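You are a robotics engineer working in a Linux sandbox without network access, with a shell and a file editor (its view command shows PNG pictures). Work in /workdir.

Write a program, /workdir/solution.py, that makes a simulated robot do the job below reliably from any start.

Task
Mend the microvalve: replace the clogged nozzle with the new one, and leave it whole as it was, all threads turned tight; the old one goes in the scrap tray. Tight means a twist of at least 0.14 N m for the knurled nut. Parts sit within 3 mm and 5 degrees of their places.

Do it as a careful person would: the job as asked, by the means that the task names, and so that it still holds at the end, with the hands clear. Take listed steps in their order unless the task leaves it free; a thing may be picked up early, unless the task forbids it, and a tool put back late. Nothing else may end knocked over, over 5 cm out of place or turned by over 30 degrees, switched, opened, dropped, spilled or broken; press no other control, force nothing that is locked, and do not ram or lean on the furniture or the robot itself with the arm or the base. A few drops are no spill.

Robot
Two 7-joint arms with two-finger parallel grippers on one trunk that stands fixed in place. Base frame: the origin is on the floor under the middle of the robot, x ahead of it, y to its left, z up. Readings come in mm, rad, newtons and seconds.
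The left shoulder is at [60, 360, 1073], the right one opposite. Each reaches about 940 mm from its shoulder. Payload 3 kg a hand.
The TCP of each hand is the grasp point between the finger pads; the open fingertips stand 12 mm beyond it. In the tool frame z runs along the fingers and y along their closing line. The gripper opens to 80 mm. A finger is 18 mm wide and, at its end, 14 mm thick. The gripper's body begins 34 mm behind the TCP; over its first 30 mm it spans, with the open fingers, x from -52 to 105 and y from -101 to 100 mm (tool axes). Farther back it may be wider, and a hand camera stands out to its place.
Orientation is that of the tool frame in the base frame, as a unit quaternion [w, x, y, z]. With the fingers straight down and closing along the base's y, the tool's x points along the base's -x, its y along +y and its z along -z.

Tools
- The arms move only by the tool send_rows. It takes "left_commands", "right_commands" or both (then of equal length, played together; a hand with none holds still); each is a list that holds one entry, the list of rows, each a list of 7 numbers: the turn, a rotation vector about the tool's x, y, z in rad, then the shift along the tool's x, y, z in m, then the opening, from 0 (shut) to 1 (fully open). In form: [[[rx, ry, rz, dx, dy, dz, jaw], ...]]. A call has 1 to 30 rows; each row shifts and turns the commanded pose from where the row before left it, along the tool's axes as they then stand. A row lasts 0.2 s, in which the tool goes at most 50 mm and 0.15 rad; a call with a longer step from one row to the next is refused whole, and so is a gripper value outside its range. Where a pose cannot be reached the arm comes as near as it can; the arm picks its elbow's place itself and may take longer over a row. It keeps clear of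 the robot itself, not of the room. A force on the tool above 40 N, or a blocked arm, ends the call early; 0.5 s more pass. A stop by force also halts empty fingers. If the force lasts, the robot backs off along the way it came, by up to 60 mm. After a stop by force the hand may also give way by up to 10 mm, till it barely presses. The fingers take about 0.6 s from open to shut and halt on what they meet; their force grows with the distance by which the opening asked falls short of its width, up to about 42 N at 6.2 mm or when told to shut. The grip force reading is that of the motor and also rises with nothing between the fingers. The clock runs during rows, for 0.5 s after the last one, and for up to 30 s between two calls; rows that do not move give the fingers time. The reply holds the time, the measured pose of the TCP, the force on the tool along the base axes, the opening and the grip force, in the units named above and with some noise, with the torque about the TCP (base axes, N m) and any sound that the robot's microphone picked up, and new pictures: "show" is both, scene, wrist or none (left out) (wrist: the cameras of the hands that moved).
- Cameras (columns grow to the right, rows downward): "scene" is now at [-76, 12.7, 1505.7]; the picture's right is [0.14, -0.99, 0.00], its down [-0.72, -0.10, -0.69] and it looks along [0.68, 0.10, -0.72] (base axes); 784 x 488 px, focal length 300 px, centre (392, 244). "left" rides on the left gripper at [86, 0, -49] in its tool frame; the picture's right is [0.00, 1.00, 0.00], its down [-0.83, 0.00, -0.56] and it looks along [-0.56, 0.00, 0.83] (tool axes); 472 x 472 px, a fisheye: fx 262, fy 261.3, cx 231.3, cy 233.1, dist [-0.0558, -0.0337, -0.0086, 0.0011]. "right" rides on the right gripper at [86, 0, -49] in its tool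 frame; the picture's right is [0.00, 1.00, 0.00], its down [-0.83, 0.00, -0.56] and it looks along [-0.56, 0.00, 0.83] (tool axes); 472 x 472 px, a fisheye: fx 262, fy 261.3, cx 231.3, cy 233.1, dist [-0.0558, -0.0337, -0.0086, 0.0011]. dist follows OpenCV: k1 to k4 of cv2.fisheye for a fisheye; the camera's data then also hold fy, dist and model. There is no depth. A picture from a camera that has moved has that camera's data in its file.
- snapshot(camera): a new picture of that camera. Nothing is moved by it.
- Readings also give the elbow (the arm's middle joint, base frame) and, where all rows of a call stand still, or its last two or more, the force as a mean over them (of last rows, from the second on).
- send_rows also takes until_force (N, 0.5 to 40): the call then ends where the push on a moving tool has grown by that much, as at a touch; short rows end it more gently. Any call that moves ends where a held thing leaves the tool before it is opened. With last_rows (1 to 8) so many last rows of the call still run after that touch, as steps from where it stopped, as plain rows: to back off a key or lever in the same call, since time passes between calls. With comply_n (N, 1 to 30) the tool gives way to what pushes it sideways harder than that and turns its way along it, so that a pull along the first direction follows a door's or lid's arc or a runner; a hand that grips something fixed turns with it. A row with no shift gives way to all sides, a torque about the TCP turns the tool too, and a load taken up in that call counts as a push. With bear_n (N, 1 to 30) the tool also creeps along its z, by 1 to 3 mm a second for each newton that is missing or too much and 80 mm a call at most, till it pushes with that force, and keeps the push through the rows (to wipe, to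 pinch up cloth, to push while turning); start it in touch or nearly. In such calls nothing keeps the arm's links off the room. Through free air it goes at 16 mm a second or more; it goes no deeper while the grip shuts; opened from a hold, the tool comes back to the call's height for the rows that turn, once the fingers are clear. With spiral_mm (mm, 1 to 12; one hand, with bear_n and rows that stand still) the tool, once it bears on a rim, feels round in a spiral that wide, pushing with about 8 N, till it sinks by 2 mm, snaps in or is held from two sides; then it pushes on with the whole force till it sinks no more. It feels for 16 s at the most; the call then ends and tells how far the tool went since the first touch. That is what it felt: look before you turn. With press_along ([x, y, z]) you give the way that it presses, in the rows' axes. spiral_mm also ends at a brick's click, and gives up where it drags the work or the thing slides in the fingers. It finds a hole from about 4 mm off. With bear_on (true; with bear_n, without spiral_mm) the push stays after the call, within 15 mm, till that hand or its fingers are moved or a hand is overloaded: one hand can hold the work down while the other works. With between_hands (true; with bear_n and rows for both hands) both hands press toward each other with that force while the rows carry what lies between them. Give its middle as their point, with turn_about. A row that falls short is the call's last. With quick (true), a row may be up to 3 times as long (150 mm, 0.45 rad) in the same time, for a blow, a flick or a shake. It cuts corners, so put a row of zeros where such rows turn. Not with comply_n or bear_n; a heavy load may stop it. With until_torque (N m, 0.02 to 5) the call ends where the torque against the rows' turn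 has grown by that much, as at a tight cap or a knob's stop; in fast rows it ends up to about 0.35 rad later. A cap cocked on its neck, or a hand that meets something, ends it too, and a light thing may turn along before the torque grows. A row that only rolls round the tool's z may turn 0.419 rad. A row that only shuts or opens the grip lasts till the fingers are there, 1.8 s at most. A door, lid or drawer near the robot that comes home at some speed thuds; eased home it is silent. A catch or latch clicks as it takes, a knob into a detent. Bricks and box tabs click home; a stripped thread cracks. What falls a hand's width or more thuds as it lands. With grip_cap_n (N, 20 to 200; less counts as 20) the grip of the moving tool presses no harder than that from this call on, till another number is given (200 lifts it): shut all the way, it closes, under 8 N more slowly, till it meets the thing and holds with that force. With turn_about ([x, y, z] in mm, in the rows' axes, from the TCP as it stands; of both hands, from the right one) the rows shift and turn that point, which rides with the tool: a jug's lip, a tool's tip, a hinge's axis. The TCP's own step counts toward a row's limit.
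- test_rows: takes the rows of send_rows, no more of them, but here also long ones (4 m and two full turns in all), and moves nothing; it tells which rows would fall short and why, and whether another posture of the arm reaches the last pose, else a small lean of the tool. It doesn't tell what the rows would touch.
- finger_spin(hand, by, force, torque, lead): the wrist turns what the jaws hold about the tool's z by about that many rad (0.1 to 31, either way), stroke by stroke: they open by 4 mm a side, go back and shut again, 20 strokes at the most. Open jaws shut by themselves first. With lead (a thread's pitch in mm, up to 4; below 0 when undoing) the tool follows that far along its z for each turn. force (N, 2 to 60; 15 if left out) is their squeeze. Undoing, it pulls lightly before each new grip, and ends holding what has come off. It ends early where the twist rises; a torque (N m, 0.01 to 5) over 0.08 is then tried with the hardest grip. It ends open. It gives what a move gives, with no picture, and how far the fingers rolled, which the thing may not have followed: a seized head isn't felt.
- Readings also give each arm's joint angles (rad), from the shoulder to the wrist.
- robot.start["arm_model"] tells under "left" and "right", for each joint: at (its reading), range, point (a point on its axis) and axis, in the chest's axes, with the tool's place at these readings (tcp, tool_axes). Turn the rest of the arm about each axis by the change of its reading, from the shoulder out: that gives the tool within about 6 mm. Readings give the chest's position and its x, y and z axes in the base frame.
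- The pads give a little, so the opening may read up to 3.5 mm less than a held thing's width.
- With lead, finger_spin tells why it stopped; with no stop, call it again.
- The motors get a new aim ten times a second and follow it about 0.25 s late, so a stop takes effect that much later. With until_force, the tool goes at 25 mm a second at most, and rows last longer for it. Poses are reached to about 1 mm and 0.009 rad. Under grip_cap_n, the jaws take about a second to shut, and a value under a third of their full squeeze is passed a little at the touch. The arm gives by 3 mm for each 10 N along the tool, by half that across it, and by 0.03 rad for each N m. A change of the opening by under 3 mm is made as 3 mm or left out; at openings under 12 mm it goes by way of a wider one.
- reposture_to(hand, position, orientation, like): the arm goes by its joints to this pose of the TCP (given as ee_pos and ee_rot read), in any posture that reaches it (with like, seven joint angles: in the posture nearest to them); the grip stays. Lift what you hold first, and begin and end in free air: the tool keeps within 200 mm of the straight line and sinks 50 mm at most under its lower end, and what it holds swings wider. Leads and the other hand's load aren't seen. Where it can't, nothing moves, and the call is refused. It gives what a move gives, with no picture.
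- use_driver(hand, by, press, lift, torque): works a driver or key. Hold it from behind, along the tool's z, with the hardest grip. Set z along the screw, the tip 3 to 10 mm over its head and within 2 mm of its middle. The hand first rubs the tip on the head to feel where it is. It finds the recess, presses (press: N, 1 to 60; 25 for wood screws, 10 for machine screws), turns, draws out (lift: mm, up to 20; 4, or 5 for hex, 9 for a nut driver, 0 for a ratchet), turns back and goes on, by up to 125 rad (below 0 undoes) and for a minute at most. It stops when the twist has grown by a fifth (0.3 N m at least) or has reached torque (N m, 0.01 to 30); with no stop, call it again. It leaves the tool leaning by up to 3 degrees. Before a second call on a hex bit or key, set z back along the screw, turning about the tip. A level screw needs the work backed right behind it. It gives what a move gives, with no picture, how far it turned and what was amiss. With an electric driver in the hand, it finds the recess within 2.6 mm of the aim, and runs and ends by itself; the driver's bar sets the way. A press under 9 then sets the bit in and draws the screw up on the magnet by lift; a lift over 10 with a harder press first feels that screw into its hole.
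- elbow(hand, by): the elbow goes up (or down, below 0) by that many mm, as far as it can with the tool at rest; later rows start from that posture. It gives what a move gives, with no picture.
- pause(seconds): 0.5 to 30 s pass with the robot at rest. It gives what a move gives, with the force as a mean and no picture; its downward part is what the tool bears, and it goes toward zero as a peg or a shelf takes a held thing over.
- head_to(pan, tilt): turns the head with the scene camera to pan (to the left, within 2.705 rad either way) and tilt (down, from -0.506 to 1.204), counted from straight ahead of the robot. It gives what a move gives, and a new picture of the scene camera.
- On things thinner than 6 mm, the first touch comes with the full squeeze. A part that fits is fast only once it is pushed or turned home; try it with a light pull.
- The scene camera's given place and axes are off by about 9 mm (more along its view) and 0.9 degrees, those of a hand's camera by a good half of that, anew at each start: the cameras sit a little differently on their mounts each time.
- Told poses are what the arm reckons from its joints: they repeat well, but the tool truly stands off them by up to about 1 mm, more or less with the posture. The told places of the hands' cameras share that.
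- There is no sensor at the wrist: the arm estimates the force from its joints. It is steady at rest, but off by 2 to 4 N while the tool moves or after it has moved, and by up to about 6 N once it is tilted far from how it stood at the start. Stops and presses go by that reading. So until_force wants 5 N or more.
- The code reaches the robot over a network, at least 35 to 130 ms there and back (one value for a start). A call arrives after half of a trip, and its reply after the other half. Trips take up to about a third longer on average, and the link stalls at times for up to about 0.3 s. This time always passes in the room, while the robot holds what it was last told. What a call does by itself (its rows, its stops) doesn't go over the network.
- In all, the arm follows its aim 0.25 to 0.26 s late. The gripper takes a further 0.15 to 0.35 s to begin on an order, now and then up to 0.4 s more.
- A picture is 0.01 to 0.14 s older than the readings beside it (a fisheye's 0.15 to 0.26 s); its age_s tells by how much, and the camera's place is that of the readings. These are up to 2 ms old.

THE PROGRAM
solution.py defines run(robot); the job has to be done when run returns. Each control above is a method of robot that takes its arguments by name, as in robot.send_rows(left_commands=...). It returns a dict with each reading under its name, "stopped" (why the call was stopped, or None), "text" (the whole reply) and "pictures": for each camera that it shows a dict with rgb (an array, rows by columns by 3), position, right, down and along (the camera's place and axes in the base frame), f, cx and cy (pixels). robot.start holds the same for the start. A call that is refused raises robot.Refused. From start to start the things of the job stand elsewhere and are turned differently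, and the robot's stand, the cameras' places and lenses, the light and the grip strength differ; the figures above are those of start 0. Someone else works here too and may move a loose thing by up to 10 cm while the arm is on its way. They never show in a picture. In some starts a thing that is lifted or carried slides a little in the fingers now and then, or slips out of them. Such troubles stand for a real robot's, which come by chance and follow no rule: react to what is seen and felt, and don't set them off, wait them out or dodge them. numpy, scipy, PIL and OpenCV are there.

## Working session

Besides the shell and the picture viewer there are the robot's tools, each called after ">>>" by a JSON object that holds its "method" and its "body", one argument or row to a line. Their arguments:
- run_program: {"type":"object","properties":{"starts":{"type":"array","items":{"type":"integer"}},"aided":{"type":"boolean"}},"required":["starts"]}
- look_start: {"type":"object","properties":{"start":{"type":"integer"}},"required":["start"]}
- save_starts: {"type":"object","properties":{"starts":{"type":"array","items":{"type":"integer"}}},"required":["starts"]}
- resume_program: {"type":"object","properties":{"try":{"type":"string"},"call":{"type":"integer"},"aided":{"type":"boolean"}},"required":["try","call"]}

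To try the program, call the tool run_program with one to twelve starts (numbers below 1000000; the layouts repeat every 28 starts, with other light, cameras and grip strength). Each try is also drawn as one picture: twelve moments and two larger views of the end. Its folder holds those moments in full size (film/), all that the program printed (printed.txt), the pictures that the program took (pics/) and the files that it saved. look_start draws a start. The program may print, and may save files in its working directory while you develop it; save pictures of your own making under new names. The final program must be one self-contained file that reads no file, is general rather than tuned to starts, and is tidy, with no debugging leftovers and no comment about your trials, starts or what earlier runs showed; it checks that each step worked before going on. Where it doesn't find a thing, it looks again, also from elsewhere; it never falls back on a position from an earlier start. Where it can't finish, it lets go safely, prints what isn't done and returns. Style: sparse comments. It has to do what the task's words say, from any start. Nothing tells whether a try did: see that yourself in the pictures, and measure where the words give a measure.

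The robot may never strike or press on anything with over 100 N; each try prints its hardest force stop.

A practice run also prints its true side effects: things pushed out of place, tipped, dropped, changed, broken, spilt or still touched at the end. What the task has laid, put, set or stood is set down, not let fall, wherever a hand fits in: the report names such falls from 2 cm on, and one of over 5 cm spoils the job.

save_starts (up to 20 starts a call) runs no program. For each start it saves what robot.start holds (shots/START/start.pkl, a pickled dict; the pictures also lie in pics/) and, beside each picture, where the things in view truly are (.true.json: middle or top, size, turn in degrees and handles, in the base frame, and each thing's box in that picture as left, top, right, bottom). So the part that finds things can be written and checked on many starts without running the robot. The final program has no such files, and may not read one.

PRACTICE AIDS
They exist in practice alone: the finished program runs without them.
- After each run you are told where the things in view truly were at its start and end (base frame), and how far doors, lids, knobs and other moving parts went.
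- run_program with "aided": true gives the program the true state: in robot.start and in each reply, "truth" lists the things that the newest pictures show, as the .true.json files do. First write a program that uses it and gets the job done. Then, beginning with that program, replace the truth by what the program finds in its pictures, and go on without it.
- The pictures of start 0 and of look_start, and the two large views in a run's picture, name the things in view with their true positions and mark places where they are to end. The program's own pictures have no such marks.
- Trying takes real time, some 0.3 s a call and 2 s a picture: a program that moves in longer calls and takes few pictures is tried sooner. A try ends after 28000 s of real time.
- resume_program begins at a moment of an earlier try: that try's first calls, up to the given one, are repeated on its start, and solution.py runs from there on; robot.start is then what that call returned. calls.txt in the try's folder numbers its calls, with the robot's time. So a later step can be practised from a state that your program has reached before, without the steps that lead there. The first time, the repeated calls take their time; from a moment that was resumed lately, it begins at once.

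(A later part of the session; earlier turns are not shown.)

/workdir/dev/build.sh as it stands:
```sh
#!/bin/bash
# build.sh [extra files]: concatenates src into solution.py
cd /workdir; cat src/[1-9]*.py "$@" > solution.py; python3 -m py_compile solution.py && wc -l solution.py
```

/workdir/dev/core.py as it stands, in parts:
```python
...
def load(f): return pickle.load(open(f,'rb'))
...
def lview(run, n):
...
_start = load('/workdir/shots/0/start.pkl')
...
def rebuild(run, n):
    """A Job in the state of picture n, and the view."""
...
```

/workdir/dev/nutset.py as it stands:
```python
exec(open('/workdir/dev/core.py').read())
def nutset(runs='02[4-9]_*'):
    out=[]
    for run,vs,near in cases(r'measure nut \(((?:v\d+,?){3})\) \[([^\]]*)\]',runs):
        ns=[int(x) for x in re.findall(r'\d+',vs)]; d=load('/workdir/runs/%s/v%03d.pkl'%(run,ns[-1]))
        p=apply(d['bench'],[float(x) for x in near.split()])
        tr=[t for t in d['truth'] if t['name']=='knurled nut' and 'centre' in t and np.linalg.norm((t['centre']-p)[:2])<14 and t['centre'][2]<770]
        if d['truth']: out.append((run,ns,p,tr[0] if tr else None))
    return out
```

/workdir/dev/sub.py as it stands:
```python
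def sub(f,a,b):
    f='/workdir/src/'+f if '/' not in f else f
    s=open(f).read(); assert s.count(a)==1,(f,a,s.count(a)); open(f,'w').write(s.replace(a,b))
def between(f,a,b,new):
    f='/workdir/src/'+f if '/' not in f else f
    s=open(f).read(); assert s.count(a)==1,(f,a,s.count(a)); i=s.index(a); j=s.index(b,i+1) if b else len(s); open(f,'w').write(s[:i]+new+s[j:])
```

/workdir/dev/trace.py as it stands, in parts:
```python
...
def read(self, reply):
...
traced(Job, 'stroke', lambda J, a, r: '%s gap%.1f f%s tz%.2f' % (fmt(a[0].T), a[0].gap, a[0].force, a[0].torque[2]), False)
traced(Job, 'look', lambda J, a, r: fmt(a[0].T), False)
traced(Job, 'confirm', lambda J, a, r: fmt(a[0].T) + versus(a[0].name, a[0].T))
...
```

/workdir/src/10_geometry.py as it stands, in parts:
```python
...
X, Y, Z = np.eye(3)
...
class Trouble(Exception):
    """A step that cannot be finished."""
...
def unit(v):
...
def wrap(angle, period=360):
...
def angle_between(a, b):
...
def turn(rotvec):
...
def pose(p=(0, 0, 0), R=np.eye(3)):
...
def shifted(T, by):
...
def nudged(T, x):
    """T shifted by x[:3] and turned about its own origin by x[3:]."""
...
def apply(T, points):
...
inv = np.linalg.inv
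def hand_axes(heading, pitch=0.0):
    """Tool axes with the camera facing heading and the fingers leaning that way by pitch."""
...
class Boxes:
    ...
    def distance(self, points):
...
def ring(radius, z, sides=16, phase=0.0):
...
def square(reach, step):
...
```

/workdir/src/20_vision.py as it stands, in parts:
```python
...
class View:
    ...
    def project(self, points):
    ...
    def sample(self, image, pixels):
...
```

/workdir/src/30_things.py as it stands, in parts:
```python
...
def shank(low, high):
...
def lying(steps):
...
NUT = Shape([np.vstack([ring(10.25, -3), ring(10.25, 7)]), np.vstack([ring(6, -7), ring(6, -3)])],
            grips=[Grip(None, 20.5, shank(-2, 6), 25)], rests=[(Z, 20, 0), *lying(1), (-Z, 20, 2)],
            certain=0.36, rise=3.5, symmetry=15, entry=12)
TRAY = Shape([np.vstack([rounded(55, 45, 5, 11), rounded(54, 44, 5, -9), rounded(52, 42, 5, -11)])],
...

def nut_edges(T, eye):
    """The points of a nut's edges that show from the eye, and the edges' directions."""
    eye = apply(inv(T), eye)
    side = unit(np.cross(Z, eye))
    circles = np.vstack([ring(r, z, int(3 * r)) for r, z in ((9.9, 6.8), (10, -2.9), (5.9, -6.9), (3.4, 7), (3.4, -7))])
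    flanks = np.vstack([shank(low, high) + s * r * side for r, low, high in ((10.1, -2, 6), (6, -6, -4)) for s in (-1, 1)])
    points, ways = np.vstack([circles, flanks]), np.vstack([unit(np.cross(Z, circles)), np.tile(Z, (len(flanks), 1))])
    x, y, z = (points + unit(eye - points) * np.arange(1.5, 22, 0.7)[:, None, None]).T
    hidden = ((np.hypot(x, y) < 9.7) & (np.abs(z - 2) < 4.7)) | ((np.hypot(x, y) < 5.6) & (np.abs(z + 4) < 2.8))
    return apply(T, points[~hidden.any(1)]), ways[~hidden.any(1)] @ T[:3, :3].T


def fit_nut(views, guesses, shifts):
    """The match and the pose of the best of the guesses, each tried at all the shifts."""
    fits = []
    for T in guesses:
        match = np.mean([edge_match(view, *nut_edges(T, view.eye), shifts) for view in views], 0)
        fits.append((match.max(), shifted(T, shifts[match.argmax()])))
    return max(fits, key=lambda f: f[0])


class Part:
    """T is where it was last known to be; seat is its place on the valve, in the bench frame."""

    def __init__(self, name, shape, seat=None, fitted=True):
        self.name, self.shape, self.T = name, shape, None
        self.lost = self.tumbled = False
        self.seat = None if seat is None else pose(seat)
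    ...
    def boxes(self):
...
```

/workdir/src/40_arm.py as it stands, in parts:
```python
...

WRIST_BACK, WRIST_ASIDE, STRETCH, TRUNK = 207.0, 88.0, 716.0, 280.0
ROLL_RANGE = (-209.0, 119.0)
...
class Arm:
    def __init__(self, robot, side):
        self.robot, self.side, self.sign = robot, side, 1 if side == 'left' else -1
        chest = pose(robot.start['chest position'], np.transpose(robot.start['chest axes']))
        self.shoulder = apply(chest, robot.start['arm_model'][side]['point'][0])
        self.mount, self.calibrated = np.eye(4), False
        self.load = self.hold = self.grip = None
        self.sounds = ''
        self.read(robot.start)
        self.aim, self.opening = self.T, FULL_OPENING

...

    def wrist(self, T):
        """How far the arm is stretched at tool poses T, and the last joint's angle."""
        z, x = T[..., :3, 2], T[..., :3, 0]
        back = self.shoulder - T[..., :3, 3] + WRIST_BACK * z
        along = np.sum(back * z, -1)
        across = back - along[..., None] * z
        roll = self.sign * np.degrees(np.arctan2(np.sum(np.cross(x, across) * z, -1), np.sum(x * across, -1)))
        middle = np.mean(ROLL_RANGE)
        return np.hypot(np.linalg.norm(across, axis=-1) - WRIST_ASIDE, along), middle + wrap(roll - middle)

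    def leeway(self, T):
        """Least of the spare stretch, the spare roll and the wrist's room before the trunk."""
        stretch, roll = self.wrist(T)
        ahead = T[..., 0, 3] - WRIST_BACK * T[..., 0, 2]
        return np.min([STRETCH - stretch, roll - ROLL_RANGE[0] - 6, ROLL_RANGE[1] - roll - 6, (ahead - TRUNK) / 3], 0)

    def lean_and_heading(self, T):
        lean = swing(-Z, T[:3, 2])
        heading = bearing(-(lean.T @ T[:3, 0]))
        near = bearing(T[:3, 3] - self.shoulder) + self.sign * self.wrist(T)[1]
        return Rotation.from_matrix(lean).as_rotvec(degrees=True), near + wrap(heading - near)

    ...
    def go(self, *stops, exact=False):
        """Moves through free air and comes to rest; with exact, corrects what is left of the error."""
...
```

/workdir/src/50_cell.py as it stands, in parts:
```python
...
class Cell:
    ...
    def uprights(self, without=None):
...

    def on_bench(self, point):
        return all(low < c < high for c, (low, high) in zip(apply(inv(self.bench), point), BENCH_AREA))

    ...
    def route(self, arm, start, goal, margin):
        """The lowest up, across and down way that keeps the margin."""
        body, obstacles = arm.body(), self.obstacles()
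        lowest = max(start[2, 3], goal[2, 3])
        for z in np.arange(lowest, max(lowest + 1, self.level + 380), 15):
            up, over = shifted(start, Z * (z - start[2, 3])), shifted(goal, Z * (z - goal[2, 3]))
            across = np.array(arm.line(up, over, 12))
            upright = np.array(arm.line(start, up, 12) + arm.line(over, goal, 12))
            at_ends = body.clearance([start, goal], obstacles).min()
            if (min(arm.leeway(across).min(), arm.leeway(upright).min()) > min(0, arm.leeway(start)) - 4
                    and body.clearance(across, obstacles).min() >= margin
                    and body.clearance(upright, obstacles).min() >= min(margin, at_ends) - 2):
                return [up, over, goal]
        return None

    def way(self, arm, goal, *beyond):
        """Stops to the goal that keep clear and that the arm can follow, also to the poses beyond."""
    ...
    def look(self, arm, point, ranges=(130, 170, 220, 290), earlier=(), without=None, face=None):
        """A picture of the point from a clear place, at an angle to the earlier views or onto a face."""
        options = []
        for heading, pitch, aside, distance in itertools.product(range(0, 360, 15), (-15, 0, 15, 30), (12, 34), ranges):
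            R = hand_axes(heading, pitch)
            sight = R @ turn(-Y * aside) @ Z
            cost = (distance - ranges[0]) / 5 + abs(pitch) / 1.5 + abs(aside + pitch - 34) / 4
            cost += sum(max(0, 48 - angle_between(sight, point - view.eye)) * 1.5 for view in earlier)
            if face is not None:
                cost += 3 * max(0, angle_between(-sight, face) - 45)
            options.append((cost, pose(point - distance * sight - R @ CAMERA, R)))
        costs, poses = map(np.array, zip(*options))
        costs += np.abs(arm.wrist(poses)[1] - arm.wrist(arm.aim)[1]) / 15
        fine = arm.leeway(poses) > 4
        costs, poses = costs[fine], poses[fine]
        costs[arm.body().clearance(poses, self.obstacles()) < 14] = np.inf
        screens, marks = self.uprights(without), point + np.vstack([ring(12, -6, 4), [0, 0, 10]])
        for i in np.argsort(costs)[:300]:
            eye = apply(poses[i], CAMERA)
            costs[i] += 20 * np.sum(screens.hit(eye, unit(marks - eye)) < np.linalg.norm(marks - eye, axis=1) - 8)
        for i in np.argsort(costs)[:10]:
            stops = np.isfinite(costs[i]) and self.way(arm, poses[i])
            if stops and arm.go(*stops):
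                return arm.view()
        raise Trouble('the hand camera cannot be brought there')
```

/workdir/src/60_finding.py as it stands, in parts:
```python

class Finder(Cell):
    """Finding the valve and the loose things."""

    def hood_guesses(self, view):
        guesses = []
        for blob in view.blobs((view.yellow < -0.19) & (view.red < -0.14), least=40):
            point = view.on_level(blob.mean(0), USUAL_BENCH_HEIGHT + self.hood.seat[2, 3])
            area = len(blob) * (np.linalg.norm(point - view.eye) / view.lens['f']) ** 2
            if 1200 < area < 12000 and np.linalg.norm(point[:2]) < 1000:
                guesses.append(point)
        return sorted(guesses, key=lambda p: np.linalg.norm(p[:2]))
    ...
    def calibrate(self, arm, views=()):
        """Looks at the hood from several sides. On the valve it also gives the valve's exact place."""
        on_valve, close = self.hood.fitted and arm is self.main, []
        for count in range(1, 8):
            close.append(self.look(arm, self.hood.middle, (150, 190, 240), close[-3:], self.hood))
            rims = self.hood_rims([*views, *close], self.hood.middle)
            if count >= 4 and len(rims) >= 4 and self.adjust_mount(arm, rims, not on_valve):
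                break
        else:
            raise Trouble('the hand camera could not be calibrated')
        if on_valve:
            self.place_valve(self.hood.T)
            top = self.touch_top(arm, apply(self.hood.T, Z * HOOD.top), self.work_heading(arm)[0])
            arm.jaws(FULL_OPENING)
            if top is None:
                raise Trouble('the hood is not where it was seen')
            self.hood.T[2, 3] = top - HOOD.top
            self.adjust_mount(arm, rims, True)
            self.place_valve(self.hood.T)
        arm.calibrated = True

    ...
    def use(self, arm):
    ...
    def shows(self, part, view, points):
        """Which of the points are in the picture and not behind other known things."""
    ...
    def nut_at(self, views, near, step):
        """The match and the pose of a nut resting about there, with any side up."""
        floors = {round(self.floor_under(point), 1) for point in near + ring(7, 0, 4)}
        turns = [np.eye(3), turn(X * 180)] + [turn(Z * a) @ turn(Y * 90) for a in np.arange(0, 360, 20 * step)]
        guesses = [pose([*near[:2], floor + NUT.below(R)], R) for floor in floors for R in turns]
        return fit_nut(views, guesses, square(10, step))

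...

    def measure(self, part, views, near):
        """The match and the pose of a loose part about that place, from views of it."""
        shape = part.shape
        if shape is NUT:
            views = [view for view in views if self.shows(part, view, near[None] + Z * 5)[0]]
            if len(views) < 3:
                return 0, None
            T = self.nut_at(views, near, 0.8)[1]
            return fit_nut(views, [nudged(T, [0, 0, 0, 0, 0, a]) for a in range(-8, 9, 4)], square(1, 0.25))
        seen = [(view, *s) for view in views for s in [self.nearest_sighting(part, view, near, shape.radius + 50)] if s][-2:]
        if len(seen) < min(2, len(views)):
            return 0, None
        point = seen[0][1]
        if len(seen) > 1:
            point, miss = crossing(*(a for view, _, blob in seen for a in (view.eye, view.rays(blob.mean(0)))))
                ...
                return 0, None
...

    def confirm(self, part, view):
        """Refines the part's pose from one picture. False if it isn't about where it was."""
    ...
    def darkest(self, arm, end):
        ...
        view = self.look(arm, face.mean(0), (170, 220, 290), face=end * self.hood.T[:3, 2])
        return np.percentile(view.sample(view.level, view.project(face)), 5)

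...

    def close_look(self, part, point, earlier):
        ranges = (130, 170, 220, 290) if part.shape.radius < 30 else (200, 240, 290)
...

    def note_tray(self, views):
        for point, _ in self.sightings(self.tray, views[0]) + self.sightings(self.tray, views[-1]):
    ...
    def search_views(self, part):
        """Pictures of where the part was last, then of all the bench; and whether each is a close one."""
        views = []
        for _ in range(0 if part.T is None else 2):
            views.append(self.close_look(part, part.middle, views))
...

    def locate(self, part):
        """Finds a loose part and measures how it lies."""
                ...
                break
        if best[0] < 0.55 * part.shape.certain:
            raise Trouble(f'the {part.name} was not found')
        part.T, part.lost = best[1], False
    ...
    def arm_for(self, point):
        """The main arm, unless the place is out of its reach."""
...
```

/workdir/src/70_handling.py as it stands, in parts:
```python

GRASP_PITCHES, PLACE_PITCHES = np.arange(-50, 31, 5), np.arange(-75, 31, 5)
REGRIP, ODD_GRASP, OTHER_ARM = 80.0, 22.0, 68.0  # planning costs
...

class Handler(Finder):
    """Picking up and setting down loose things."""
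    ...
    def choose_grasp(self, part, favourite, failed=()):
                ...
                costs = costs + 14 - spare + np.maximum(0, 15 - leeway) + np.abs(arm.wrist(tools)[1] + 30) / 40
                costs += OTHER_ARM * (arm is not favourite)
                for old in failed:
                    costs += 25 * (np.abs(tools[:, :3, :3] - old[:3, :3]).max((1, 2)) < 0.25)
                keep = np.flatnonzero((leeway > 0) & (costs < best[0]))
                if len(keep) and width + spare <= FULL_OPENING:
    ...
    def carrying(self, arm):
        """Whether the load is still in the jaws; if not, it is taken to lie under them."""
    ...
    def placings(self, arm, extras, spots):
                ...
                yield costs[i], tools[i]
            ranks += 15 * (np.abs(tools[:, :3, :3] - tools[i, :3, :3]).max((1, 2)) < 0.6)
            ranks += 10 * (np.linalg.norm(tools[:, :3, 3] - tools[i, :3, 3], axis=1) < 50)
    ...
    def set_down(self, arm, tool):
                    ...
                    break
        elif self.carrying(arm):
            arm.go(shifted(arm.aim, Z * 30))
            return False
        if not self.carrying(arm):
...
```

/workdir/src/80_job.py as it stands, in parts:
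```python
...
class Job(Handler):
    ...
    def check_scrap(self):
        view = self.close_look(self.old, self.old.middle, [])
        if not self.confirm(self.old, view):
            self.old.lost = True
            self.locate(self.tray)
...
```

```bash
cd /workdir && cat > e.py <<'EOF'
exec(open('dev/sub.py').read())
between('30_things.py','def nut_edges','def fit_nut','''def nut_edges(T, eye):
    """The points of a nut's edges that show from the eye, and the edges' directions."""
    eye = apply(inv(T), eye)
    side = unit(np.cross(Z, eye))
    circles = np.vstack([ring(r, z, int(3 * r)) for r, z in ((9.9, 6.8), (10, -2.9), (5.9, -6.9), (3.4, 7), (3.4, -7))])
    lines = np.vstack([shank(low, high) + s * r * side for r, low, high in ((10.1, -2, 6), (6, -6, -4)) for s in (-1, 1)])
    if abs(T[2, 2]) < 0.9:
        knurl = np.vstack([ring(10.1, z, 18) for z in (-0.5, 2, 4.5)])
        lines = np.vstack([lines, knurl[angle_between(knurl * [1, 1, 0], eye - knurl) < 81]])
    points, ways = np.vstack([circles, lines]), np.vstack([unit(np.cross(Z, circles)), np.tile(Z, (len(lines), 1))])
    x, y, z = (points + unit(eye - points) * np.arange(1.5, 22, 0.7)[:, None, None]).T
    hidden = ((np.hypot(x, y) < 9.7) & (np.abs(z - 2) < 4.7)) | ((np.hypot(x, y) < 5.6) & (np.abs(z + 4) < 2.8))
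    return apply(T, points[~hidden.any(1)]), ways[~hidden.any(1)] @ T[:3, :3].T


def bore_shade(views, T):
    """How bright a nut's bore is against the face around it, in the views that look into it."""
    shades = []
    for view in views:
        facing = unit(apply(inv(T), view.eye))[2]
        if abs(facing) > 0.3:
            bore, face = (view.sample(view.level, view.project(apply(T, ring(r, 7 * np.sign(facing))))) for r in (1.5, 4.8))
            shades.append(np.median(bore) / (np.median(face) + 0.01))
    return min(np.mean(shades or 1), 1)


''')
sub('30_things.py',"rests=[(Z, 20, 0), *lying(1), (-Z, 20, 2)],\n            certain=0.36","rests=[(Z, 20, 0), *lying(1), (-Z, 20, 2)],\n            certain=0.36")
sub('60_finding.py',"[turn(Z * a) @ turn(Y * 90) for a in np.arange(0, 360, 20 * step)]","[turn(Z * a) @ turn(Y * tilt) for tilt in (50, 90)\n                                              for a in np.arange(0, 360, 20 * step)]")
between('60_finding.py','    def measure(self, part, views, near):','        seen = [(view, *s)','''    def measure_nut(self, nut, views, near):
        views = [view for view in views if self.shows(nut, view, near[None] + Z * 5)[0]]
        if len(views) < 3:
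            return 0, None
        T = self.nut_at(views, near, 0.8)[1]
        guesses = [T, T @ pose(Z * 4, turn(X * 180))] if abs(T[2, 2]) < 0.1 else [T]
        fits = [fit_nut(views, [nudged(guess, [0, 0, 0, 0, 0, a]) for a in range(-12, 13, 4)], square(2, 0.25))
                for guess in guesses]
        match, T = max(((match + 0.15 * (0.7 - bore_shade(views, T)), T) for match, T in fits), key=lambda f: f[0])
        return match * (self.uprights(nut).distance(T[:3, 3])[0] > 4 or self.tray.boxes.distance(T[:3, 3])[0] < 10), T

    def measure(self, part, views, near):
        """The match and the pose of a loose part about that place, from views of it."""
        shape = part.shape
        if shape is NUT:
            return self.measure_nut(part, views, near)
''')
EOF
python3 e.py; cat > t.py <<'EOF'
exec(open('dev/nutset.py').read())
from multiprocessing import Pool
S=pickle.load(open('/tmp/nutset.pkl','rb'))
def one(s):
    run,ns,p,tr=s; J,A,v=rebuild(run,ns[-1]); vs=[lview(run,n) for n in ns]
    J.shows=lambda *a: [True]
    J.nuts[0].T=J.nuts[1].T=None
    m,T=J.measure_nut(J.nuts[0],vs,p)
    return m,bore_shade(vs,T),J.uprights().distance(T[:3,3])[0],T
R=Pool(2).map(one,S); pickle.dump(R,open('/tmp/nutres.pkl','wb'))
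for s,(m,b,d,T) in zip(S,R):
    if s[3] and (s[3]['tilt'] not in (0,180) or m<.45 or abs(s[3]['tilt']-angle_between(T[:3,2],Z))>10): print(s[0][9:],s[1][0],s[3]['tilt'],'%.0f'%angle_between(T[:3,2],Z),'m%.2f b%.2f d%.0f'%(m,b,d),'e%.1f'%np.linalg.norm(T[:3,3]-s[3]['centre']))
print(len(S),'junk',sum(not s[3] for s in S))
for s,(m,b,d,T) in sorted([x for x in zip(S,R) if not x[0][3]],key=lambda x:-x[1][0])[:8]: print(s[0][9:],s[1][0],'%.0f'%angle_between(T[:3,2],Z),'m%.2f b%.2f d%.0f'%(m,b,d),apply(inv(load('runs/%s/v%03d.pkl'%(s[0],s[1][0]))['bench']),T[:3,3]).round())
EOF
time python3 t.py
```

```text
97 26 90 90 m0.43 b0.45 d44 e0.9
143 11 90 90 m0.41 b0.37 d38 e1.0
143 67 53 50 m0.46 b0.32 d135 e1.5
143 96 90 90 m0.43 b0.46 d39 e0.7
143 154 53 50 m0.43 b0.38 d136 e0.8
143 193 90 90 m0.49 b0.47 d39 e0.3
143 232 53 50 m0.36 b0.82 d136 e1.0
143 302 53 50 m0.36 b1.00 d135 e0.8
143 331 90 90 m0.43 b0.33 d39 e0.6
143 372 53 50 m0.44 b0.44 d136 e1.0
143 403 90 90 m0.53 b0.38 d40 e1.2
143 442 53 50 m0.41 b1.00 d136 e0.8
143 455 90 90 m0.47 b0.51 d40 e0.8
143 521 53 50 m0.47 b0.37 d136 e0.8
143 544 90 90 m0.44 b0.49 d39 e0.5
143 599 53 0 m0.22 b1.00 d136 e3.4
143 672 53 50 m0.44 b0.39 d136 e0.8
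147 54 90 90 m0.49 b0.53 d87 e1.2
148 9 90 90 m0.44 b0.53 d41 e0.9
148 35 90 90 m0.45 b0.52 d52 e0.7
152 13 90 90 m0.37 b0.59 d54 e2.1
152 128 90 90 m0.44 b0.58 d44 e1.0
152 132 90 90 m0.36 b0.96 d56 e2.2
152 208 90 90 m0.45 b0.30 d58 e1.3
164 8 90 90 m0.48 b0.55 d45 e1.1
164 11 90 90 m0.40 b0.78 d28 e1.3
164 49 90 90 m0.52 b0.43 d88 e0.5
164 57 90 90 m0.51 b0.49 d90 e1.4
164 65 90 90 m0.39 b0.53 d55 e1.1
164 105 90 90 m0.44 b0.45 d43 e0.4
262 junk 206
143 718 90 m0.26 b1.00 d0 [ 94. -74.  10.]
143 556 50 m0.22 b0.99 d26 [122.  27.  10.]
143 395 90 m0.22 b0.99 d13 [ 60. -12.  18.]
143 155 90 m0.22 b1.00 d11 [ 91. -77.  32.]
152 216 50 m0.21 b0.83 d6 [ 165. -137.   10.]
143 680 90 m0.21 b0.95 d7 [-45.  27.  18.]
143 488 90 m0.20 b0.96 d13 [ 60. -11.  18.]
143 294 90 m0.20 b0.90 d5 [52. -5. 18.]
real	1m54.604s
user	3m43.366s
sys	0m1.496s
```

```bash
cd /workdir && cat > e.py <<'EOF'
exec(open('dev/sub.py').read())
sub('60_finding.py',"        return match * (self.uprights(nut).distance(T[:3, 3])[0] > 4 or self.tray.boxes.distance(T[:3, 3])[0] < 10), T","        return (match, T) if self.uprights(nut).distance(T[:3, 3])[0] > 4 else (0, None)")
sub('30_things.py',"certain=0.36","certain=0.33")
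sub('60_finding.py',"        if best[0] < 0.55 * part.shape.certain:\n            raise","        if best[0] < LIKELY:\n            raise")
sub('60_finding.py',"\n\nclass Finder(Cell):","\n\nLIKELY = 0.28  # the least match that is acted on when nothing better is found\n\n\nclass Finder(Cell):")
EOF
python3 e.py; cat dev/tr.sh dev/odd.sh; grep -n "FAIL\|DROP\|> locate" runs/028_start152/trace.txt | cut -c1-200; grep -n "FAIL\|DROP" runs/028_start1{40,43,45}/trace.txt | cut -c1-200
```

```text
#!/bin/bash
# tr.sh run_start from to [regex]
awk -v a=$2 -v b=$3 '$1>=a && $1<=b' runs/$1/trace.txt | grep -E "${4:-.}" | grep -v -E "${X:-stroke|look ->}" | sed -e 's/stopped in row \([0-9]*\) ([a-z]* hand): /r\1 /g' -e 's/  */ /g' -e 's/\[ /[/g' -e 's/ \]/]/g' -e 's/ f\[[^]]*\]//' -e 's/the force on the too/F/' -e 's/truetilt/tt/' | cut -c1-${W:-160} | head -${N:-40}
#!/bin/bash
# odd.sh run start... : unusual lines of the traces
r=$1; shift
for s in "$@"; do echo "== $s"; grep -E "STOP|BEAR|LOST|(confirm|seated|resists|grasp|stroke|measure|twist|adjust_mount|choose_placing).*-> (False|None)|> locate|NOTE" runs/${r}_start$s/trace.txt | sed -e 's/stopped in row \([0-9]*\) ([a-z]* hand): /r\1 /g' -e 's/\["[a-z]* joints allow[^"]*", //' -e 's/  */ /g' | cut -c1-${W:-170} | head -${N:-30}; done
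15:   42  > locate new nozzle
30:   77    NOTE DROP hood <[-25.2 -95.1 183.8] h-13 p-26>
32:   82  > locate hood
66:  214    NOTE DROP nut <[103.5 -32.5 167.2] h56 p41>
68:  220  > locate nut
244:  765    NOTE DROP nut <[ 85.9 -19.4 151.8] h56 p19>
246:  770  > locate nut
264:  823   NOTE DROP clogged nozzle <[ 20.9 -28.2 127.9] h27 p-0>
266:  827   > locate clogged nozzle
274:  842   > locate clogged nozzle
279:  857   > locate clogged nozzle
290:  909   > locate clogged nozzle
328:  992   > locate nut
375: 1178   > locate nut
398: 1221   > locate nut
536: 1604   > locate nut
656: 1732  NOTE FAIL screw a nut on tight the hand camera cannot be brought there
668: 1769    > locate hood
runs/028_start140/trace.txt:22:   69    NOTE DROP hood <[ -5.6 -89.9 184.1] h-10 p2>
runs/028_start140/trace.txt:52:  130  NOTE FAIL take the hood off the hood was not found
runs/028_start140/trace.txt:83:  200  NOTE FAIL snap the hood on the hood was not found
runs/028_start143/trace.txt:22:   58    NOTE DROP hood <[-17.2 -63.  159.5] h-5 p0>
runs/028_start143/trace.txt:60:  202    NOTE DROP nut <[-79.2 -84.9 151.9] h41 p-37>
runs/028_start143/trace.txt:192:  613    NOTE DROP nut <[-107.1 -145.4  151.2] h41 p-22>
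runs/028_start143/trace.txt:339: 1010     NOTE DROP new nozzle <[129.2   9.1  54.6] h43 p5>
runs/028_start143/trace.txt:1411: 4008  NOTE FAIL screw a nut on tight the nut could not be picked up
runs/028_start145/trace.txt:22:   58    NOTE DROP hood <[  7.9 -97.3 183.7] h180 p9>
runs/028_start145/trace.txt:58:  201    NOTE DROP nut <[250.3 -49.6 167.1] h-163 p7>
runs/028_start145/trace.txt:99:  351    NOTE DROP nut <[133.1 -12.7 152. ] h-152 p28>
runs/028_start145/trace.txt:113:  391    NOTE DROP heater plate <[202.6 -22.8 161.1] h166 p40>
runs/028_start145/trace.txt:143:  468   NOTE DROP new nozzle <[ 81.6  89.9 161.2] h85 p38>
runs/028_start145/trace.txt:305:  655  NOTE FAIL put the heater plate back the heater plate does not go into its place
```

```bash
cd /workdir && N=60 X="stroke|look ->|measure.*None" dev/tr.sh 028_start152 985 1640; echo; N=50 X="stroke|look ->|measure.*None" dev/tr.sh 028_start145 520 660
```

```text
 989 feel <[169.3 -48.9 9.8] h-60 p-25> 6 -> True <[169.5 -49.1 17.9] h-60 p-25> gap20.4 r9 F 
 992 > locate nut
 1008 measure nut (v122,v123,v124) [168.9 -49.4 7.] -> (0.5,<[169.1 -48.7 7.] y37 t0@0>) m0.48 err[1.4 0.6 0.7] dyaw13 tt0
 1008 choose_grasp -> (0.1,L,<[169.1 -48.7 15.5] h-8 p-0> open34 grip20 hold[0. 0. 8.5]) 
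 1014 confirm nut v125 -> True <[170.2 -50.1 7.] y37 t0@0> err[1.2 -1.2 0.7] dyaw13 tt0
 1017 feel <[170.2 -50.1 15.5] h-8 p-0> 7 -> False <[170.6 -49.5 15.9] h-8 p-0> gap34.4 
 1020 grasp grip20 -> True <[170.8 -49.5 15.1] h-8 p-0> gap19.9 
 1024 check_hold L -> None v126 hold [0.5 0. 7.3] tilt 0.1 err[1.1 0.2 0.6] dyaw13 tt0
 1024 > insert L
 1027 feel <[30.5 0.1 96.3] h-0 p-0> 6 -> True <[30.8 0.2 105.9] h-0 p0> gap19.9 r5 F 
 1027 > screw_on nut
 1161 grasp grip20 -> True <[29.3 -0.3 99.9] h52 p-0> gap19.9 
 1162 resists L nut -> True <[29.3 -0.3 99.9] h52 p-0> gap19.9 r2 the torque grew by t he amount asked; the commanded pose is now the measured one
 1172 feel <[29.9 -0.1 101.] h-0 p-0> -> True <[29.8 0.2 110.5] h0 p0> gap0.0 r5 F 
 1173 touch_top L [29.9 -0.1 99.] -44.9 -> 818.7 
 1173 > put_on nut
 1173 choose_grasp -> (113.0,L,<[103.1 -9.7 19.] h-35 p-0> open35 grip20 hold[-7. 0. 8.8]) 
 1178 confirm nut v127 -> False <[108.8 -13.7 10.3] y145 t90@145> err[-18.6 -2.1 1.] dyaw-30 tt90
 1178 > locate nut
 1194 measure nut (v128,v129,v130) [121.8 -0.1 10.3] -> (0.4,<[120.7 1.3 10.3] y149 t90@149>) m0.37 err[0.4 0.2 1.] dyaw-26 tt90
 1194 choose_grasp -> (112.5,L,<[121.1 1. 19.] h-31 p-0> open35 grip20 hold[0.5 0. 8.8]) 
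 1201 confirm nut v131 -> True <[122.4 0.6 10.3] y149 t90@149> err[1.2 -1.6 1.] dyaw-26 tt90
 1204 feel <[122.9 0.3 19.] h-31 p0> 7 -> False <[123. 1. 18.6] h-31 p0> gap33.9 
 1206 grasp grip20 -> True <[123. 1.2 18.8] h-31 p0> gap20.2 
 1208 > put_aside L
 1208 choose_grasp -> (68.7,L,<[164.7 -45.5 16.4] h-45 p25> open36 grip20 hold[-3.7 -0. 8.6]) 
 1208 choose_grasp -> (61.9,L,<[168.2 -43.2 16.4] h-75 p25> open35 grip20 hold[-3.7 0. 8.6]) 
 1208 choose_grasp -> (61.9,L,<[200.8 -92.5 16.2] h15 p20> open35 grip20 hold[-6.9 -0. 8.8]) 
 1208 choose_grasp -> (104.5,L,<[-130.2 -170.4 14.2] h60 p-0> open35 grip20 hold[-0.5 0. 4.]) 
 1208 choose_grasp -> (74.2,L,<[-194.7 -178.2 16.2] h60 p20> open35 grip20 hold[-6.9 -0. 8.8]) 
 1208 choose_grasp -> (103.3,L,<[169.5 -50.1 14.2] h15 p-0> open35 grip20 hold[-0.5 0. 4.]) 
 1208 choose_grasp -> (66.4,L,<[212.5 -99.2 16.2] h105 p20> open35 grip20 hold[-6.9 -0. 8.8]) 
 1208 choose_grasp -> (61.6,L,<[201.8 -165.3 16.2] h-30 p20> open35 grip20 hold[-6.9 0. 8.8]) 
 1208 choose_grasp -> (104.0,L,<[-9.9 -190.5 14.2] h-75 p-0> open35 grip20 hold[0.5 0. 4.]) 
 1208 choose_grasp -> (60.8,L,<[-136.8 -171.8 16.4] h15 p25> open35 grip20 hold[-3.7 -0. 8.6]) 
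 1208 > set_down L <[170. -50.1 18.8] h-75 p-0>
 1218 feel <[170. -50.1 10.8] h-75 p-0> 6 -> True <[170.3 -49.9 18.8] h-75 p-0> gap20.2 r9 F 
 1221 > locate nut
 1237 measure nut (v132,v133,v134) [166.2 -36.4 7.] -> (0.3,<[168.1 -45.3 7.] h-139 p-0>) m0.29 err[2.1 3.7 -2.3] dyaw27 tt90
 1242 measure nut (v132,v133,v134,v135) [166.2 -36.4 7.] -> (0.3,<[166.8 -42.4 7.] y53 t0@0>) m0.33 err[3.2 6.6 -2.3] dyaw-21 tt90
 1248 measure nut (v132,v133,v134,v135,v136) [166.2 -36.4 7.] -> (0.3,<[166.8 -42.4 7.] y53 t0@0>) m0.29 err[3.2 6.6 -2.3] dyaw-21 tt90
 1261 measure nut (v137,v138,v139) [-0. -239.1 10.3] -> (0.2,<[2.4 -250.5 10.3] y109 t90@109>) m0.22
 1268 measure nut (v137,v138,v139,v140) [-0. -239.1 10.3] -> (0.1,<[3.9 -241.8 10.3] y109 t90@109>) m0.14 err[-252.9 -19.5 1.] dyaw-25 tt90
 1282 measure nut (v141,v142,v143) [127.7 8.3 13.] -> (0.2,<[127.8 21. 10.3] y-87 t90@-87>) m0.17 err[20.3 79.1 1.] dyaw19 tt90
 1292 measure nut (v141,v142,v143,v144) [127.7 8.3 13.] -> (0.2,<[126.4 19.3 7.] h-131 p-0>) m0.20 err[18.2 78.8 -2.3] dyaw-25 tt90
 1303 measure nut (v141,v145,v146) [71.1 16.3 15.] -> (0.2,<[67.1 7.7 18.3] y-171 t90@-171>) m0.25 err[32. -20.5 -73.] dyaw-9 tt0
 1308 measure nut (v141,v145,v146,v147) [71.1 16.3 15.] -> (0.2,<[71.1 13.4 18.3] y-15 t90@-15>) m0.20 err[38.9 -19.3 -73.] dyaw27 tt0
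 1314 measure nut (v141,v145,v146,v147,v148) [71.1 16.3 15.] -> (0.2,<[64.3 14.2 18.3] y-7 t90@-7>) m0.23 err[34.6 -13.9 -73.] dyaw-25 tt0
 1318 confirm scrap tray v149 -> True <[103.2 -138.7 11.] y42 t0@42> err[2.2 -0.6 0.7] dyaw0 tt0
 1333 measure nut (v150,v151,v152) [-46.5 -41.9 18.3] -> (0.2,<[-39.8 -37.2 18.3] y-103 t90@-103>) m0.18 err[-75.4 23.2 -73.] dyaw-1 tt0
 1338 confirm scrap tray v153 -> True <[103. -136.8 11.] y42 t0@42> err[3.4 0.9 0.7] dyaw-0 tt0
 1351 measure nut (v154,v155,v156) [136.6 61. 16.3] -> (0.2,<[126.9 63.4 10.3] y-95 t90@-95>) m0.20 err[49.7 109.8 1.] dyaw11 tt90
 1360 measure nut (v154,v155,v156,v157) [136.6 61. 16.3] -> (0.2,<[127. 57.3 10.3] y85 t90@85>) m0.19 err[109.4 -27.7 -81.] dyaw7 tt0
 1376 measure nut (v158,v159,v160) [71.1 39. 15.] -> (0.2,<[61.8 36.7 7.] h-139 p-0>) m0.20 err[48.8 3.8 -84.3] dyaw23 tt0
 1381 measure nut (v158,v159,v160,v161) [71.1 39. 15.] -> (0.2,<[61.5 35.9 7.] h-131 p-0>) m0.17 err[47.9 3.5 -84.3] dyaw-29 tt0
 1386 confirm scrap tray v162 -> True <[102.4 -138.7 11.] y42 t0@42> err[1.6 -0.1 0.7] dyaw0 tt0
 1402 measure nut (v163,v164,v165) [120.9 45.3 16.3] -> (0.2,<[120.3 37. 16.3] y5 t90@5>) m0.19 err[26.4 95.7 7.] dyaw-9 tt90
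 1406 confirm scrap tray v166 -> True <[102.3 -138.6 11.] y42 t0@42> err[1.6 0. 0.7] dyaw0 tt0
 1421 measure nut (v167,v168,v169) [213.2 18.3 13.] -> (0.2,<[218.8 24.6 7.] h-127 p-0>) m0.16 err[87.4 17.3 -2.3] dyaw-21 tt90
 1425 confirm scrap tray v170 -> True <[102.7 -137.6 11.] y42 t0@42> err[2.6 0.5 0.7] dyaw0 tt0

 522 feel <[269. -29.8 14.5] h76 p0> 7 -> False <[269.1 -29.5 15.1] h76 p0> gap30.7 
 525 grasp grip17 -> True <[269.2 -29.4 15.2] h76 p0> gap16.4 
 530 check_hold R -> None v35 hold [0.4 0. 0.7] tilt -0.8 err[1. 1.2 0.2] dyaw0 tt0
 530 > insert R
 536 feel <[-0.5 -0.1 78.2] h150 p1> 6 -> True <[-1.3 0. 81.3] h150 p1> gap16.4 r4 the force on the to 
 540 confirm new nozzle v36 -> True <[-0.1 -0. 80.5] y-0 t0@0> err[0.5 -0.1 0.6] dyaw-0 tt0
 540 seated new nozzle -> True 
 540 > put_on heater plate
 540 choose_grasp -> (137.9,R,<[133. 0.2 22.9] h162 p15> open23 grip9 hold[-7.3 0. 13.3]) 
 543 confirm heater plate v37 -> True <[123.3 3.2 12.] y-18 t90@-108>
 548 feel <[133.3 -0. 22.9] h162 p15> 7 -> False <[133.8 0.2 23.2] h162 p15> gap22.4 
 550 grasp grip9 -> True <[133.6 0.1 23.3] h162 p15> gap8.5 
 552 > put_aside R
 552 choose_grasp -> (54.9,R,<[268.6 -31.4 50.7] h45 p30> open38 grip24 hold[3.9 -0. 10.7]) 
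 552 choose_grasp -> (55.1,R,<[271.4 -31.4 50.7] h135 p30> open38 grip24 hold[3.9 0. 10.7]) 
 552 choose_grasp -> (54.0,R,<[270. -32. 50.7] h90 p30> open38 grip24 hold[3.9 -0. 10.7]) 
 552 choose_grasp -> (55.9,R,<[266.5 -108. 50.5] h150 p-50> open38 grip24 hold[-5.9 -0. 10.2]) 
 552 choose_grasp -> (54.9,R,<[268.6 -31.4 50.7] h45 p30> open38 grip24 hold[3.9 -0. 10.7]) 
 552 choose_grasp -> (55.2,R,<[270. -106. 50.5] h90 p-50> open38 grip24 hold[-5.9 -0. 10.2]) 
 552 choose_grasp -> (54.9,R,<[268.6 -31.4 50.7] h45 p30> open38 grip24 hold[3.9 -0. 10.7]) 
 552 choose_grasp -> (55.9,R,<[266.5 -108. 50.5] h150 p-50> open38 grip24 hold[-5.9 -0. 10.2]) 
 552 choose_grasp -> (54.9,R,<[268.6 -31.4 50.7] h45 p30> open38 grip24 hold[3.9 -0. 10.7]) 
 552 choose_grasp -> (56.3,R,<[-70. -166. 50.5] h90 p-50> open38 grip24 hold[-5.9 0. 10.2]) 
 552 > set_down R <[262. -22. 50.4] y-45 t105@-45>
 563 STOP <[252.9 -19.7 76.5] y-40 t111@-45> gap8.5 r15 the arm was blocke 
 564 > put_aside R
 564 choose_grasp -> (54.9,R,<[268.6 -31.4 50.7] h45 p30> open38 grip24 hold[3.9 -0. 10.7]) 
 564 choose_grasp -> (55.1,R,<[271.4 -31.4 50.7] h135 p30> open38 grip24 hold[3.9 0. 10.7]) 
 564 choose_grasp -> (54.0,R,<[270. -32. 50.7] h90 p30> open38 grip24 hold[3.9 -0. 10.7]) 
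 564 choose_grasp -> (55.9,R,<[266.5 -108. 50.5] h150 p-50> open38 grip24 hold[-5.9 -0. 10.2]) 
 564 choose_grasp -> (54.9,R,<[268.6 -31.4 50.7] h45 p30> open38 grip24 hold[3.9 -0. 10.7]) 
 564 choose_grasp -> (55.2,R,<[270. -106. 50.5] h90 p-50> open38 grip24 hold[-5.9 -0. 10.2]) 
 564 choose_grasp -> (54.9,R,<[268.6 -31.4 50.7] h45 p30> open38 grip24 hold[3.9 -0. 10.7]) 
 564 choose_grasp -> (55.9,R,<[266.5 -108. 50.5] h150 p-50> open38 grip24 hold[-5.9 -0. 10.2]) 
 564 choose_grasp -> (54.9,R,<[268.6 -31.4 50.7] h45 p30> open38 grip24 hold[3.9 -0. 10.7]) 
 564 choose_grasp -> (56.3,R,<[-70. -166. 50.5] h90 p-50> open38 grip24 hold[-5.9 0. 10.2]) 
 564 > set_down R <[262. -22. 50.4] y-45 t105@-45>
 573 STOP <[262. -21.2 97.7] y-46 t105@-45> gap8.5 r4 the arm was blocked 
 574 > put_aside R
 574 choose_grasp -> (54.9,R,<[268.6 -31.4 50.7] h45 p30> open38 grip24 hold[3.9 -0. 10.7]) 
 574 choose_grasp -> (55.1,R,<[271.4 -31.4 50.7] h135 p30> open38 grip24 hold[3.9 0. 10.7]) 
 574 choose_grasp -> (54.0,R,<[270. -32. 50.7] h90 p30> open38 grip24 hold[3.9 -0. 10.7]) 
 574 choose_grasp -> (55.9,R,<[266.5 -108. 50.5] h150 p-50> open38 grip24 hold[-5.9 -0. 10.2]) 
 574 choose_grasp -> (54.9,R,<[268.6 -31.4 50.7] h45 p30> open38 grip24 hold[3.9 -0. 10.7]) 
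 574 choose_grasp -> (55.2,R,<[270. -106. 50.5] h90 p-50> open38 grip24 hold[-5.9 -0. 10.2]) 
 574 choose_grasp -> (54.9,R,<[268.6 -31.4 50.7] h45 p30> open38 grip24 hold[3.9 -0. 10.7]) 
 574 choose_grasp -> (55.9,R,<[266.5 -108. 50.5] h150 p-50> open38 grip24 hold[-5.9 -0. 10.2]) 
 574 choose_grasp -> (54.9,R,<[268.6 -31.4 50.7] h45 p30> open38 grip24 hold[3.9 -0. 10.7]) 
 574 choose_grasp -> (56.3,R,<[-70. -166. 50.5] h90 p-50> open38 grip24 hold[-5.9 0. 10.2]) 
 574 > set_down R <[262. -22. 50.4] y-45 t105@-45>
```

```bash
cd /workdir && ls runs/028_start145 | grep -v "^v" | head; grep -n "" runs/028_start145/calls.txt | sed -n '300,304p' | cut -c1-250; grep measure_leaflet runs/028_start145/trace.txt | cut -c1-200; python3 - <<'EOF'
exec(open('dev/core.py').read())
m=_start['arm_model']['right']
for k,v in m.items(): print(k,np.array(v))
EOF
```

```text
calls.txt
film
film.png
pics
printed.txt
solution.py
trace.txt
300:300 569.7 s test_rows
301:301 570.4 s test_rows
302:302 571.1 s test_rows
303:303 571.7 s test_rows
304:304 573.0 s send_rows
   12  measure_leaflet (v1,v2) -> True ['<[ 98.8 287.3 123.2] y-17 t30@73>'] [[255.2  30.  160. ]]
   42  measure_leaflet (v1,v2) -> True ['<[ 97.2 287.2 123.8] y-17 t30@73>'] [[255.8  30.  160. ]]
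at [ 0.39 -0.06  0.08  2.32  0.01  0.87  0.47]
range [[-2.86  2.86]
 [-1.73  1.73]
 [-2.86  2.86]
 [ 0.1   3.04]
 [-2.86  2.86]
 [-0.58  3.12]
 [-3.65  2.08]]
point [[  60.  -360.     0. ]
 [  60.  -360.     0. ]
 [  43.5 -366.8  315.5]
 [ 116.9 -329.5  320.1]
 [ 427.1 -172.6  137.3]
 [ 427.1 -172.6  137.3]
 [ 505.7 -133.    30.4]]
axis [[ 0.    0.    1.  ]
 [-0.38  0.92  0.  ]
 [-0.05 -0.02  1.  ]
 [-0.45  0.89 -0.  ]
 [ 0.69  0.35 -0.64]
 [-0.45  0.89  0.  ]
 [ 0.    0.   -1.  ]]
slides [False False False False False False False]
tcp [ 505.8 -133.   -69.6]
tool_axes [[-1. -0. -0.]
 [-0.  1.  0.]
 [ 0.  0. -1.]]
```

```bash
cd /workdir && ls runs/028_start145/film | head -20; ls runs/028_start145/*.png
```

```text
00_0s.png
01_27s.png
02_65s.png
03_91s.png
04_127s.png
05_188s.png
06_236s.png
07_339s.png
08_426s.png
09_526s.png
10_722s.png
11_764s.png
runs/028_start145/film.png
```

```bash
cd /workdir && cat > e.py <<'EOF'
exec(open('dev/sub.py').read())
sub('40_arm.py',"WRIST_BACK, WRIST_ASIDE, STRETCH, TRUNK = 207.0, 88.0, 716.0, 280.0","WRIST_BACK, WRIST_ASIDE, WRIST_BULK, STRETCH, TRUNK = 207.0, 88.0, 150.0, 716.0, 280.0")
between('40_arm.py','    def wrist(self, T):','    def leeway','''    def wrist_middle(self, T):
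        z = T[..., :3, 2]
        back = T[..., :3, 3] - WRIST_BACK * z
        return back + WRIST_ASIDE * unit(np.cross(np.cross(z, self.shoulder - back), z))

    def stretch(self, T):
        return np.linalg.norm(self.wrist_middle(T) - self.shoulder, axis=-1)

    def roll(self, T):
        """The last joint's angle at tool poses T."""
        x, y = np.moveaxis(np.einsum('...i,...ij->...j', self.wrist_middle(T) - T[..., :3, 3], T[..., :3, :2]), -1, 0)
        middle = np.mean(ROLL_RANGE)
        return middle + wrap(self.sign * np.degrees(np.arctan2(y, x)) - middle)

''')
between('40_arm.py','        stretch, roll = self.wrist(T)','    def lean_and_heading','''        roll, ahead = self.roll(T), T[..., 0, 3] - WRIST_BACK * T[..., 0, 2]
        spare_roll = np.minimum(roll - ROLL_RANGE[0], ROLL_RANGE[1] - roll) - 6
        return np.min([STRETCH - self.stretch(T), spare_roll, (ahead - TRUNK) / 3], 0)

''')
import re,glob
for f in glob.glob('src/*.py'):
    s=open(f).read()
    # X.wrist(ARG)[k]
    out='';i=0
    while True:
        j=s.find('.wrist(',i)
        if j<0: out+=s[i:]; break
        k=j+7;d=1
        while d: d+={'(':1,')':-1}.get(s[k],0); k+=1
        assert s[k:k+3] in('[0]','[1]'),s[j-20:k+10]
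        out+=s[i:j]+('.stretch(' if s[k+1]=='0' else '.roll(')+s[j+7:k]; i=k+3
    open(f,'w').write(out)
sub('50_cell.py','''    def on_bench(self''','''    def crowding(self, arm, poses):
        """How far the wrist's bulk may reach into the leaflet at those tool poses."""
        return np.maximum(0, WRIST_BULK - self.leaflet.distance(arm.wrist_middle(poses)))

    def on_bench(self''')
sub('50_cell.py',"arm.roll(arm.aim)) / 15","arm.roll(arm.aim)) / 15 + self.crowding(arm, poses)")
sub('50_cell.py',"        raise Trouble('the hand camera cannot be brought there')","        return None")
sub('50_cell.py','"""A picture of the point from a clear place, at an angle to the earlier views or onto a face."""','"""A picture of the point, at an angle to the earlier views or onto a face; None if the hand finds no place."""')
sub('70_handling.py',"                costs += OTHER_ARM * (arm is not favourite)\n","                costs += OTHER_ARM * (arm is not favourite) + self.crowding(arm, tools)\n")
sub('70_handling.py',"arm.roll(arm.aim)) / 12\n","arm.roll(arm.aim)) / 12\n        costs += 2 * self.crowding(arm, tools) + 60 * likeness(tools, arm.stopped_at)\n")
sub('70_handling.py','''                for old in failed:
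                    costs += 25 * (np.abs(tools[:, :3, :3] - old[:3, :3]).max((1, 2)) < 0.25)
''','''                costs += 25 * likeness(tools, failed)
''')
sub('70_handling.py','''class Handler(Finder):''','''def likeness(tools, others, within=0.25):
    """For each tool pose, how many of the others are turned about the same way."""
    return sum(np.abs(tools[:, :3, :3] - other[:3, :3]).max((1, 2)) < within for other in others)


class Handler(Finder):''')
sub('70_handling.py',"15 * (np.abs(tools[:, :3, :3] - tools[i, :3, :3]).max((1, 2)) < 0.6)","15 * likeness(tools, [tools[i]], 0.6)")
sub('70_handling.py','''        elif self.carrying(arm):
            arm.go(shifted(arm.aim, Z * 30))''','''        elif self.carrying(arm):
            arm.stopped_at.append(tool)
            arm.go(shifted(arm.aim, Z * 30))''')
sub('40_arm.py',"        self.sounds = ''\n","        self.sounds, self.stopped_at = '', []\n")
sub('70_handling.py',"np.arange(-75, 31, 5)","np.arange(-70, 31, 5)")
# look may give None
sub('60_finding.py',"            close.append(self.look(arm, self.hood.middle, (150, 190, 240), close[-3:], self.hood))\n","            close += filter(None, [self.look(arm, self.hood.middle, (150, 190, 240), close[-3:], self.hood)])\n")
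sub('60_finding.py',"        return np.percentile(view.sample(view.level, view.project(face)), 5)","        if view is None:\n            raise Trouble('the open side of the hood cannot be seen')\n        return np.percentile(view.sample(view.level, view.project(face)), 5)")
between('60_finding.py','    def close_look','    def note_tray','''    def looks(self, part, point, count, earlier=(), ranges=None):
        """Up to so many pictures of that place, from different sides."""
        views = list(earlier)
        ranges = ranges or ((130, 170, 220, 290) if part.shape.radius < 30 else (200, 240, 290))
        for _ in range(count):
            view = self.look(self.use(self.arm_for(point)), point, ranges, views[-2:], part)
            if view is None:
                return
            views.append(view)
            yield view

    def inspect(self, part, near, views):
        """Looks at that place from more sides; the best match and pose of the part there."""
        best = 0, None
        for count, view in enumerate(self.looks(part, near, 4, views)):
            views = [*views, view]
            if len(views) > 1:
                best = max(best, self.measure(part, views, near), key=lambda f: f[0])
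            if best[0] > part.shape.certain or (count > 1 and best[0] < 0.8 * LIKELY):
                break
        return best

''')
between('60_finding.py','        views = []\n        for _ in range(0 if part.T','    def locate','''        places = apply(self.bench, SEARCH_PLACES)
        if part.T is not None:
            places = sorted(places, key=lambda p: np.linalg.norm(p - part.middle))
            for view in self.looks(part, part.middle, 2):
                yield view, True
        for point in places:
            for view in self.looks(part, point, 2, ranges=(240, 300)):
                if part is not self.tray and not self.confirm(self.tray, view):
                    self.note_tray([view])
                yield view, False

''')
sub('60_finding.py',"LIKELY = 0.28","SEARCH_PLACES = [(0, -100, 10), (190, -10, 10), (-190, -60, 10), (0, 100, 10), (210, -150, 10), (-200, 90, 10)]\nLIKELY = 0.28")
sub('80_job.py','''        view = self.close_look(self.old, self.old.middle, [])
        if not self.confirm(self.old, view):
''','''        if not any(self.confirm(self.old, view) for view in self.looks(self.old, self.old.middle, 2)):
''')
EOF
cp -r src /tmp/src_before; python3 e.py; grep -n "close_look\|\.wrist(" src/*.py; python3 - <<'EOF'
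exec(open('dev/core.py').read())
A=Arm(FakeRobot,'right')
def wrist(self, T):
        z, x = T[..., :3, 2], T[..., :3, 0]
        back = self.shoulder - T[..., :3, 3] + WRIST_BACK * z
        along = np.sum(back * z, -1)
        across = back - along[..., None] * z
        roll = self.sign * np.degrees(np.arctan2(np.sum(np.cross(x, across) * z, -1), np.sum(x * across, -1)))
        middle = np.mean(ROLL_RANGE)
        return np.hypot(np.linalg.norm(across, axis=-1) - WRIST_ASIDE, along), middle + wrap(roll - middle)
P=np.array([pose([500,y,800],hand_axes(h,p)) for y,h,p in ((0,30,20),(-200,-100,-50),(100,170,0))])
print(wrist(A,P),A.stretch(P),A.roll(P),A.roll(P[0]),A.leeway(P[0]))
EOF
```

```text
(array([429.51, 353.83, 552.36]), array([  11.96,   81.76, -123.71])) [429.51 353.83 552.36] [  11.96   81.76 -123.71] 11.959554156684987 52.89566217523768
```

```bash
cd /workdir && sed -i "s/traced(Job, 'look', lambda J, a, r: fmt(a\[0\].T), False)/traced(Job, 'look', lambda J, a, r: fmt(a[0].T) + (' NOTE no look' if r is None else ''), False)/" dev/trace.py && dev/build.sh dev/trace.py dev/drops.py && python3 -m pyflakes solution.py 2>&1 | head
```

```text
1885 solution.py
python3.13: No module named pyflakes
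```

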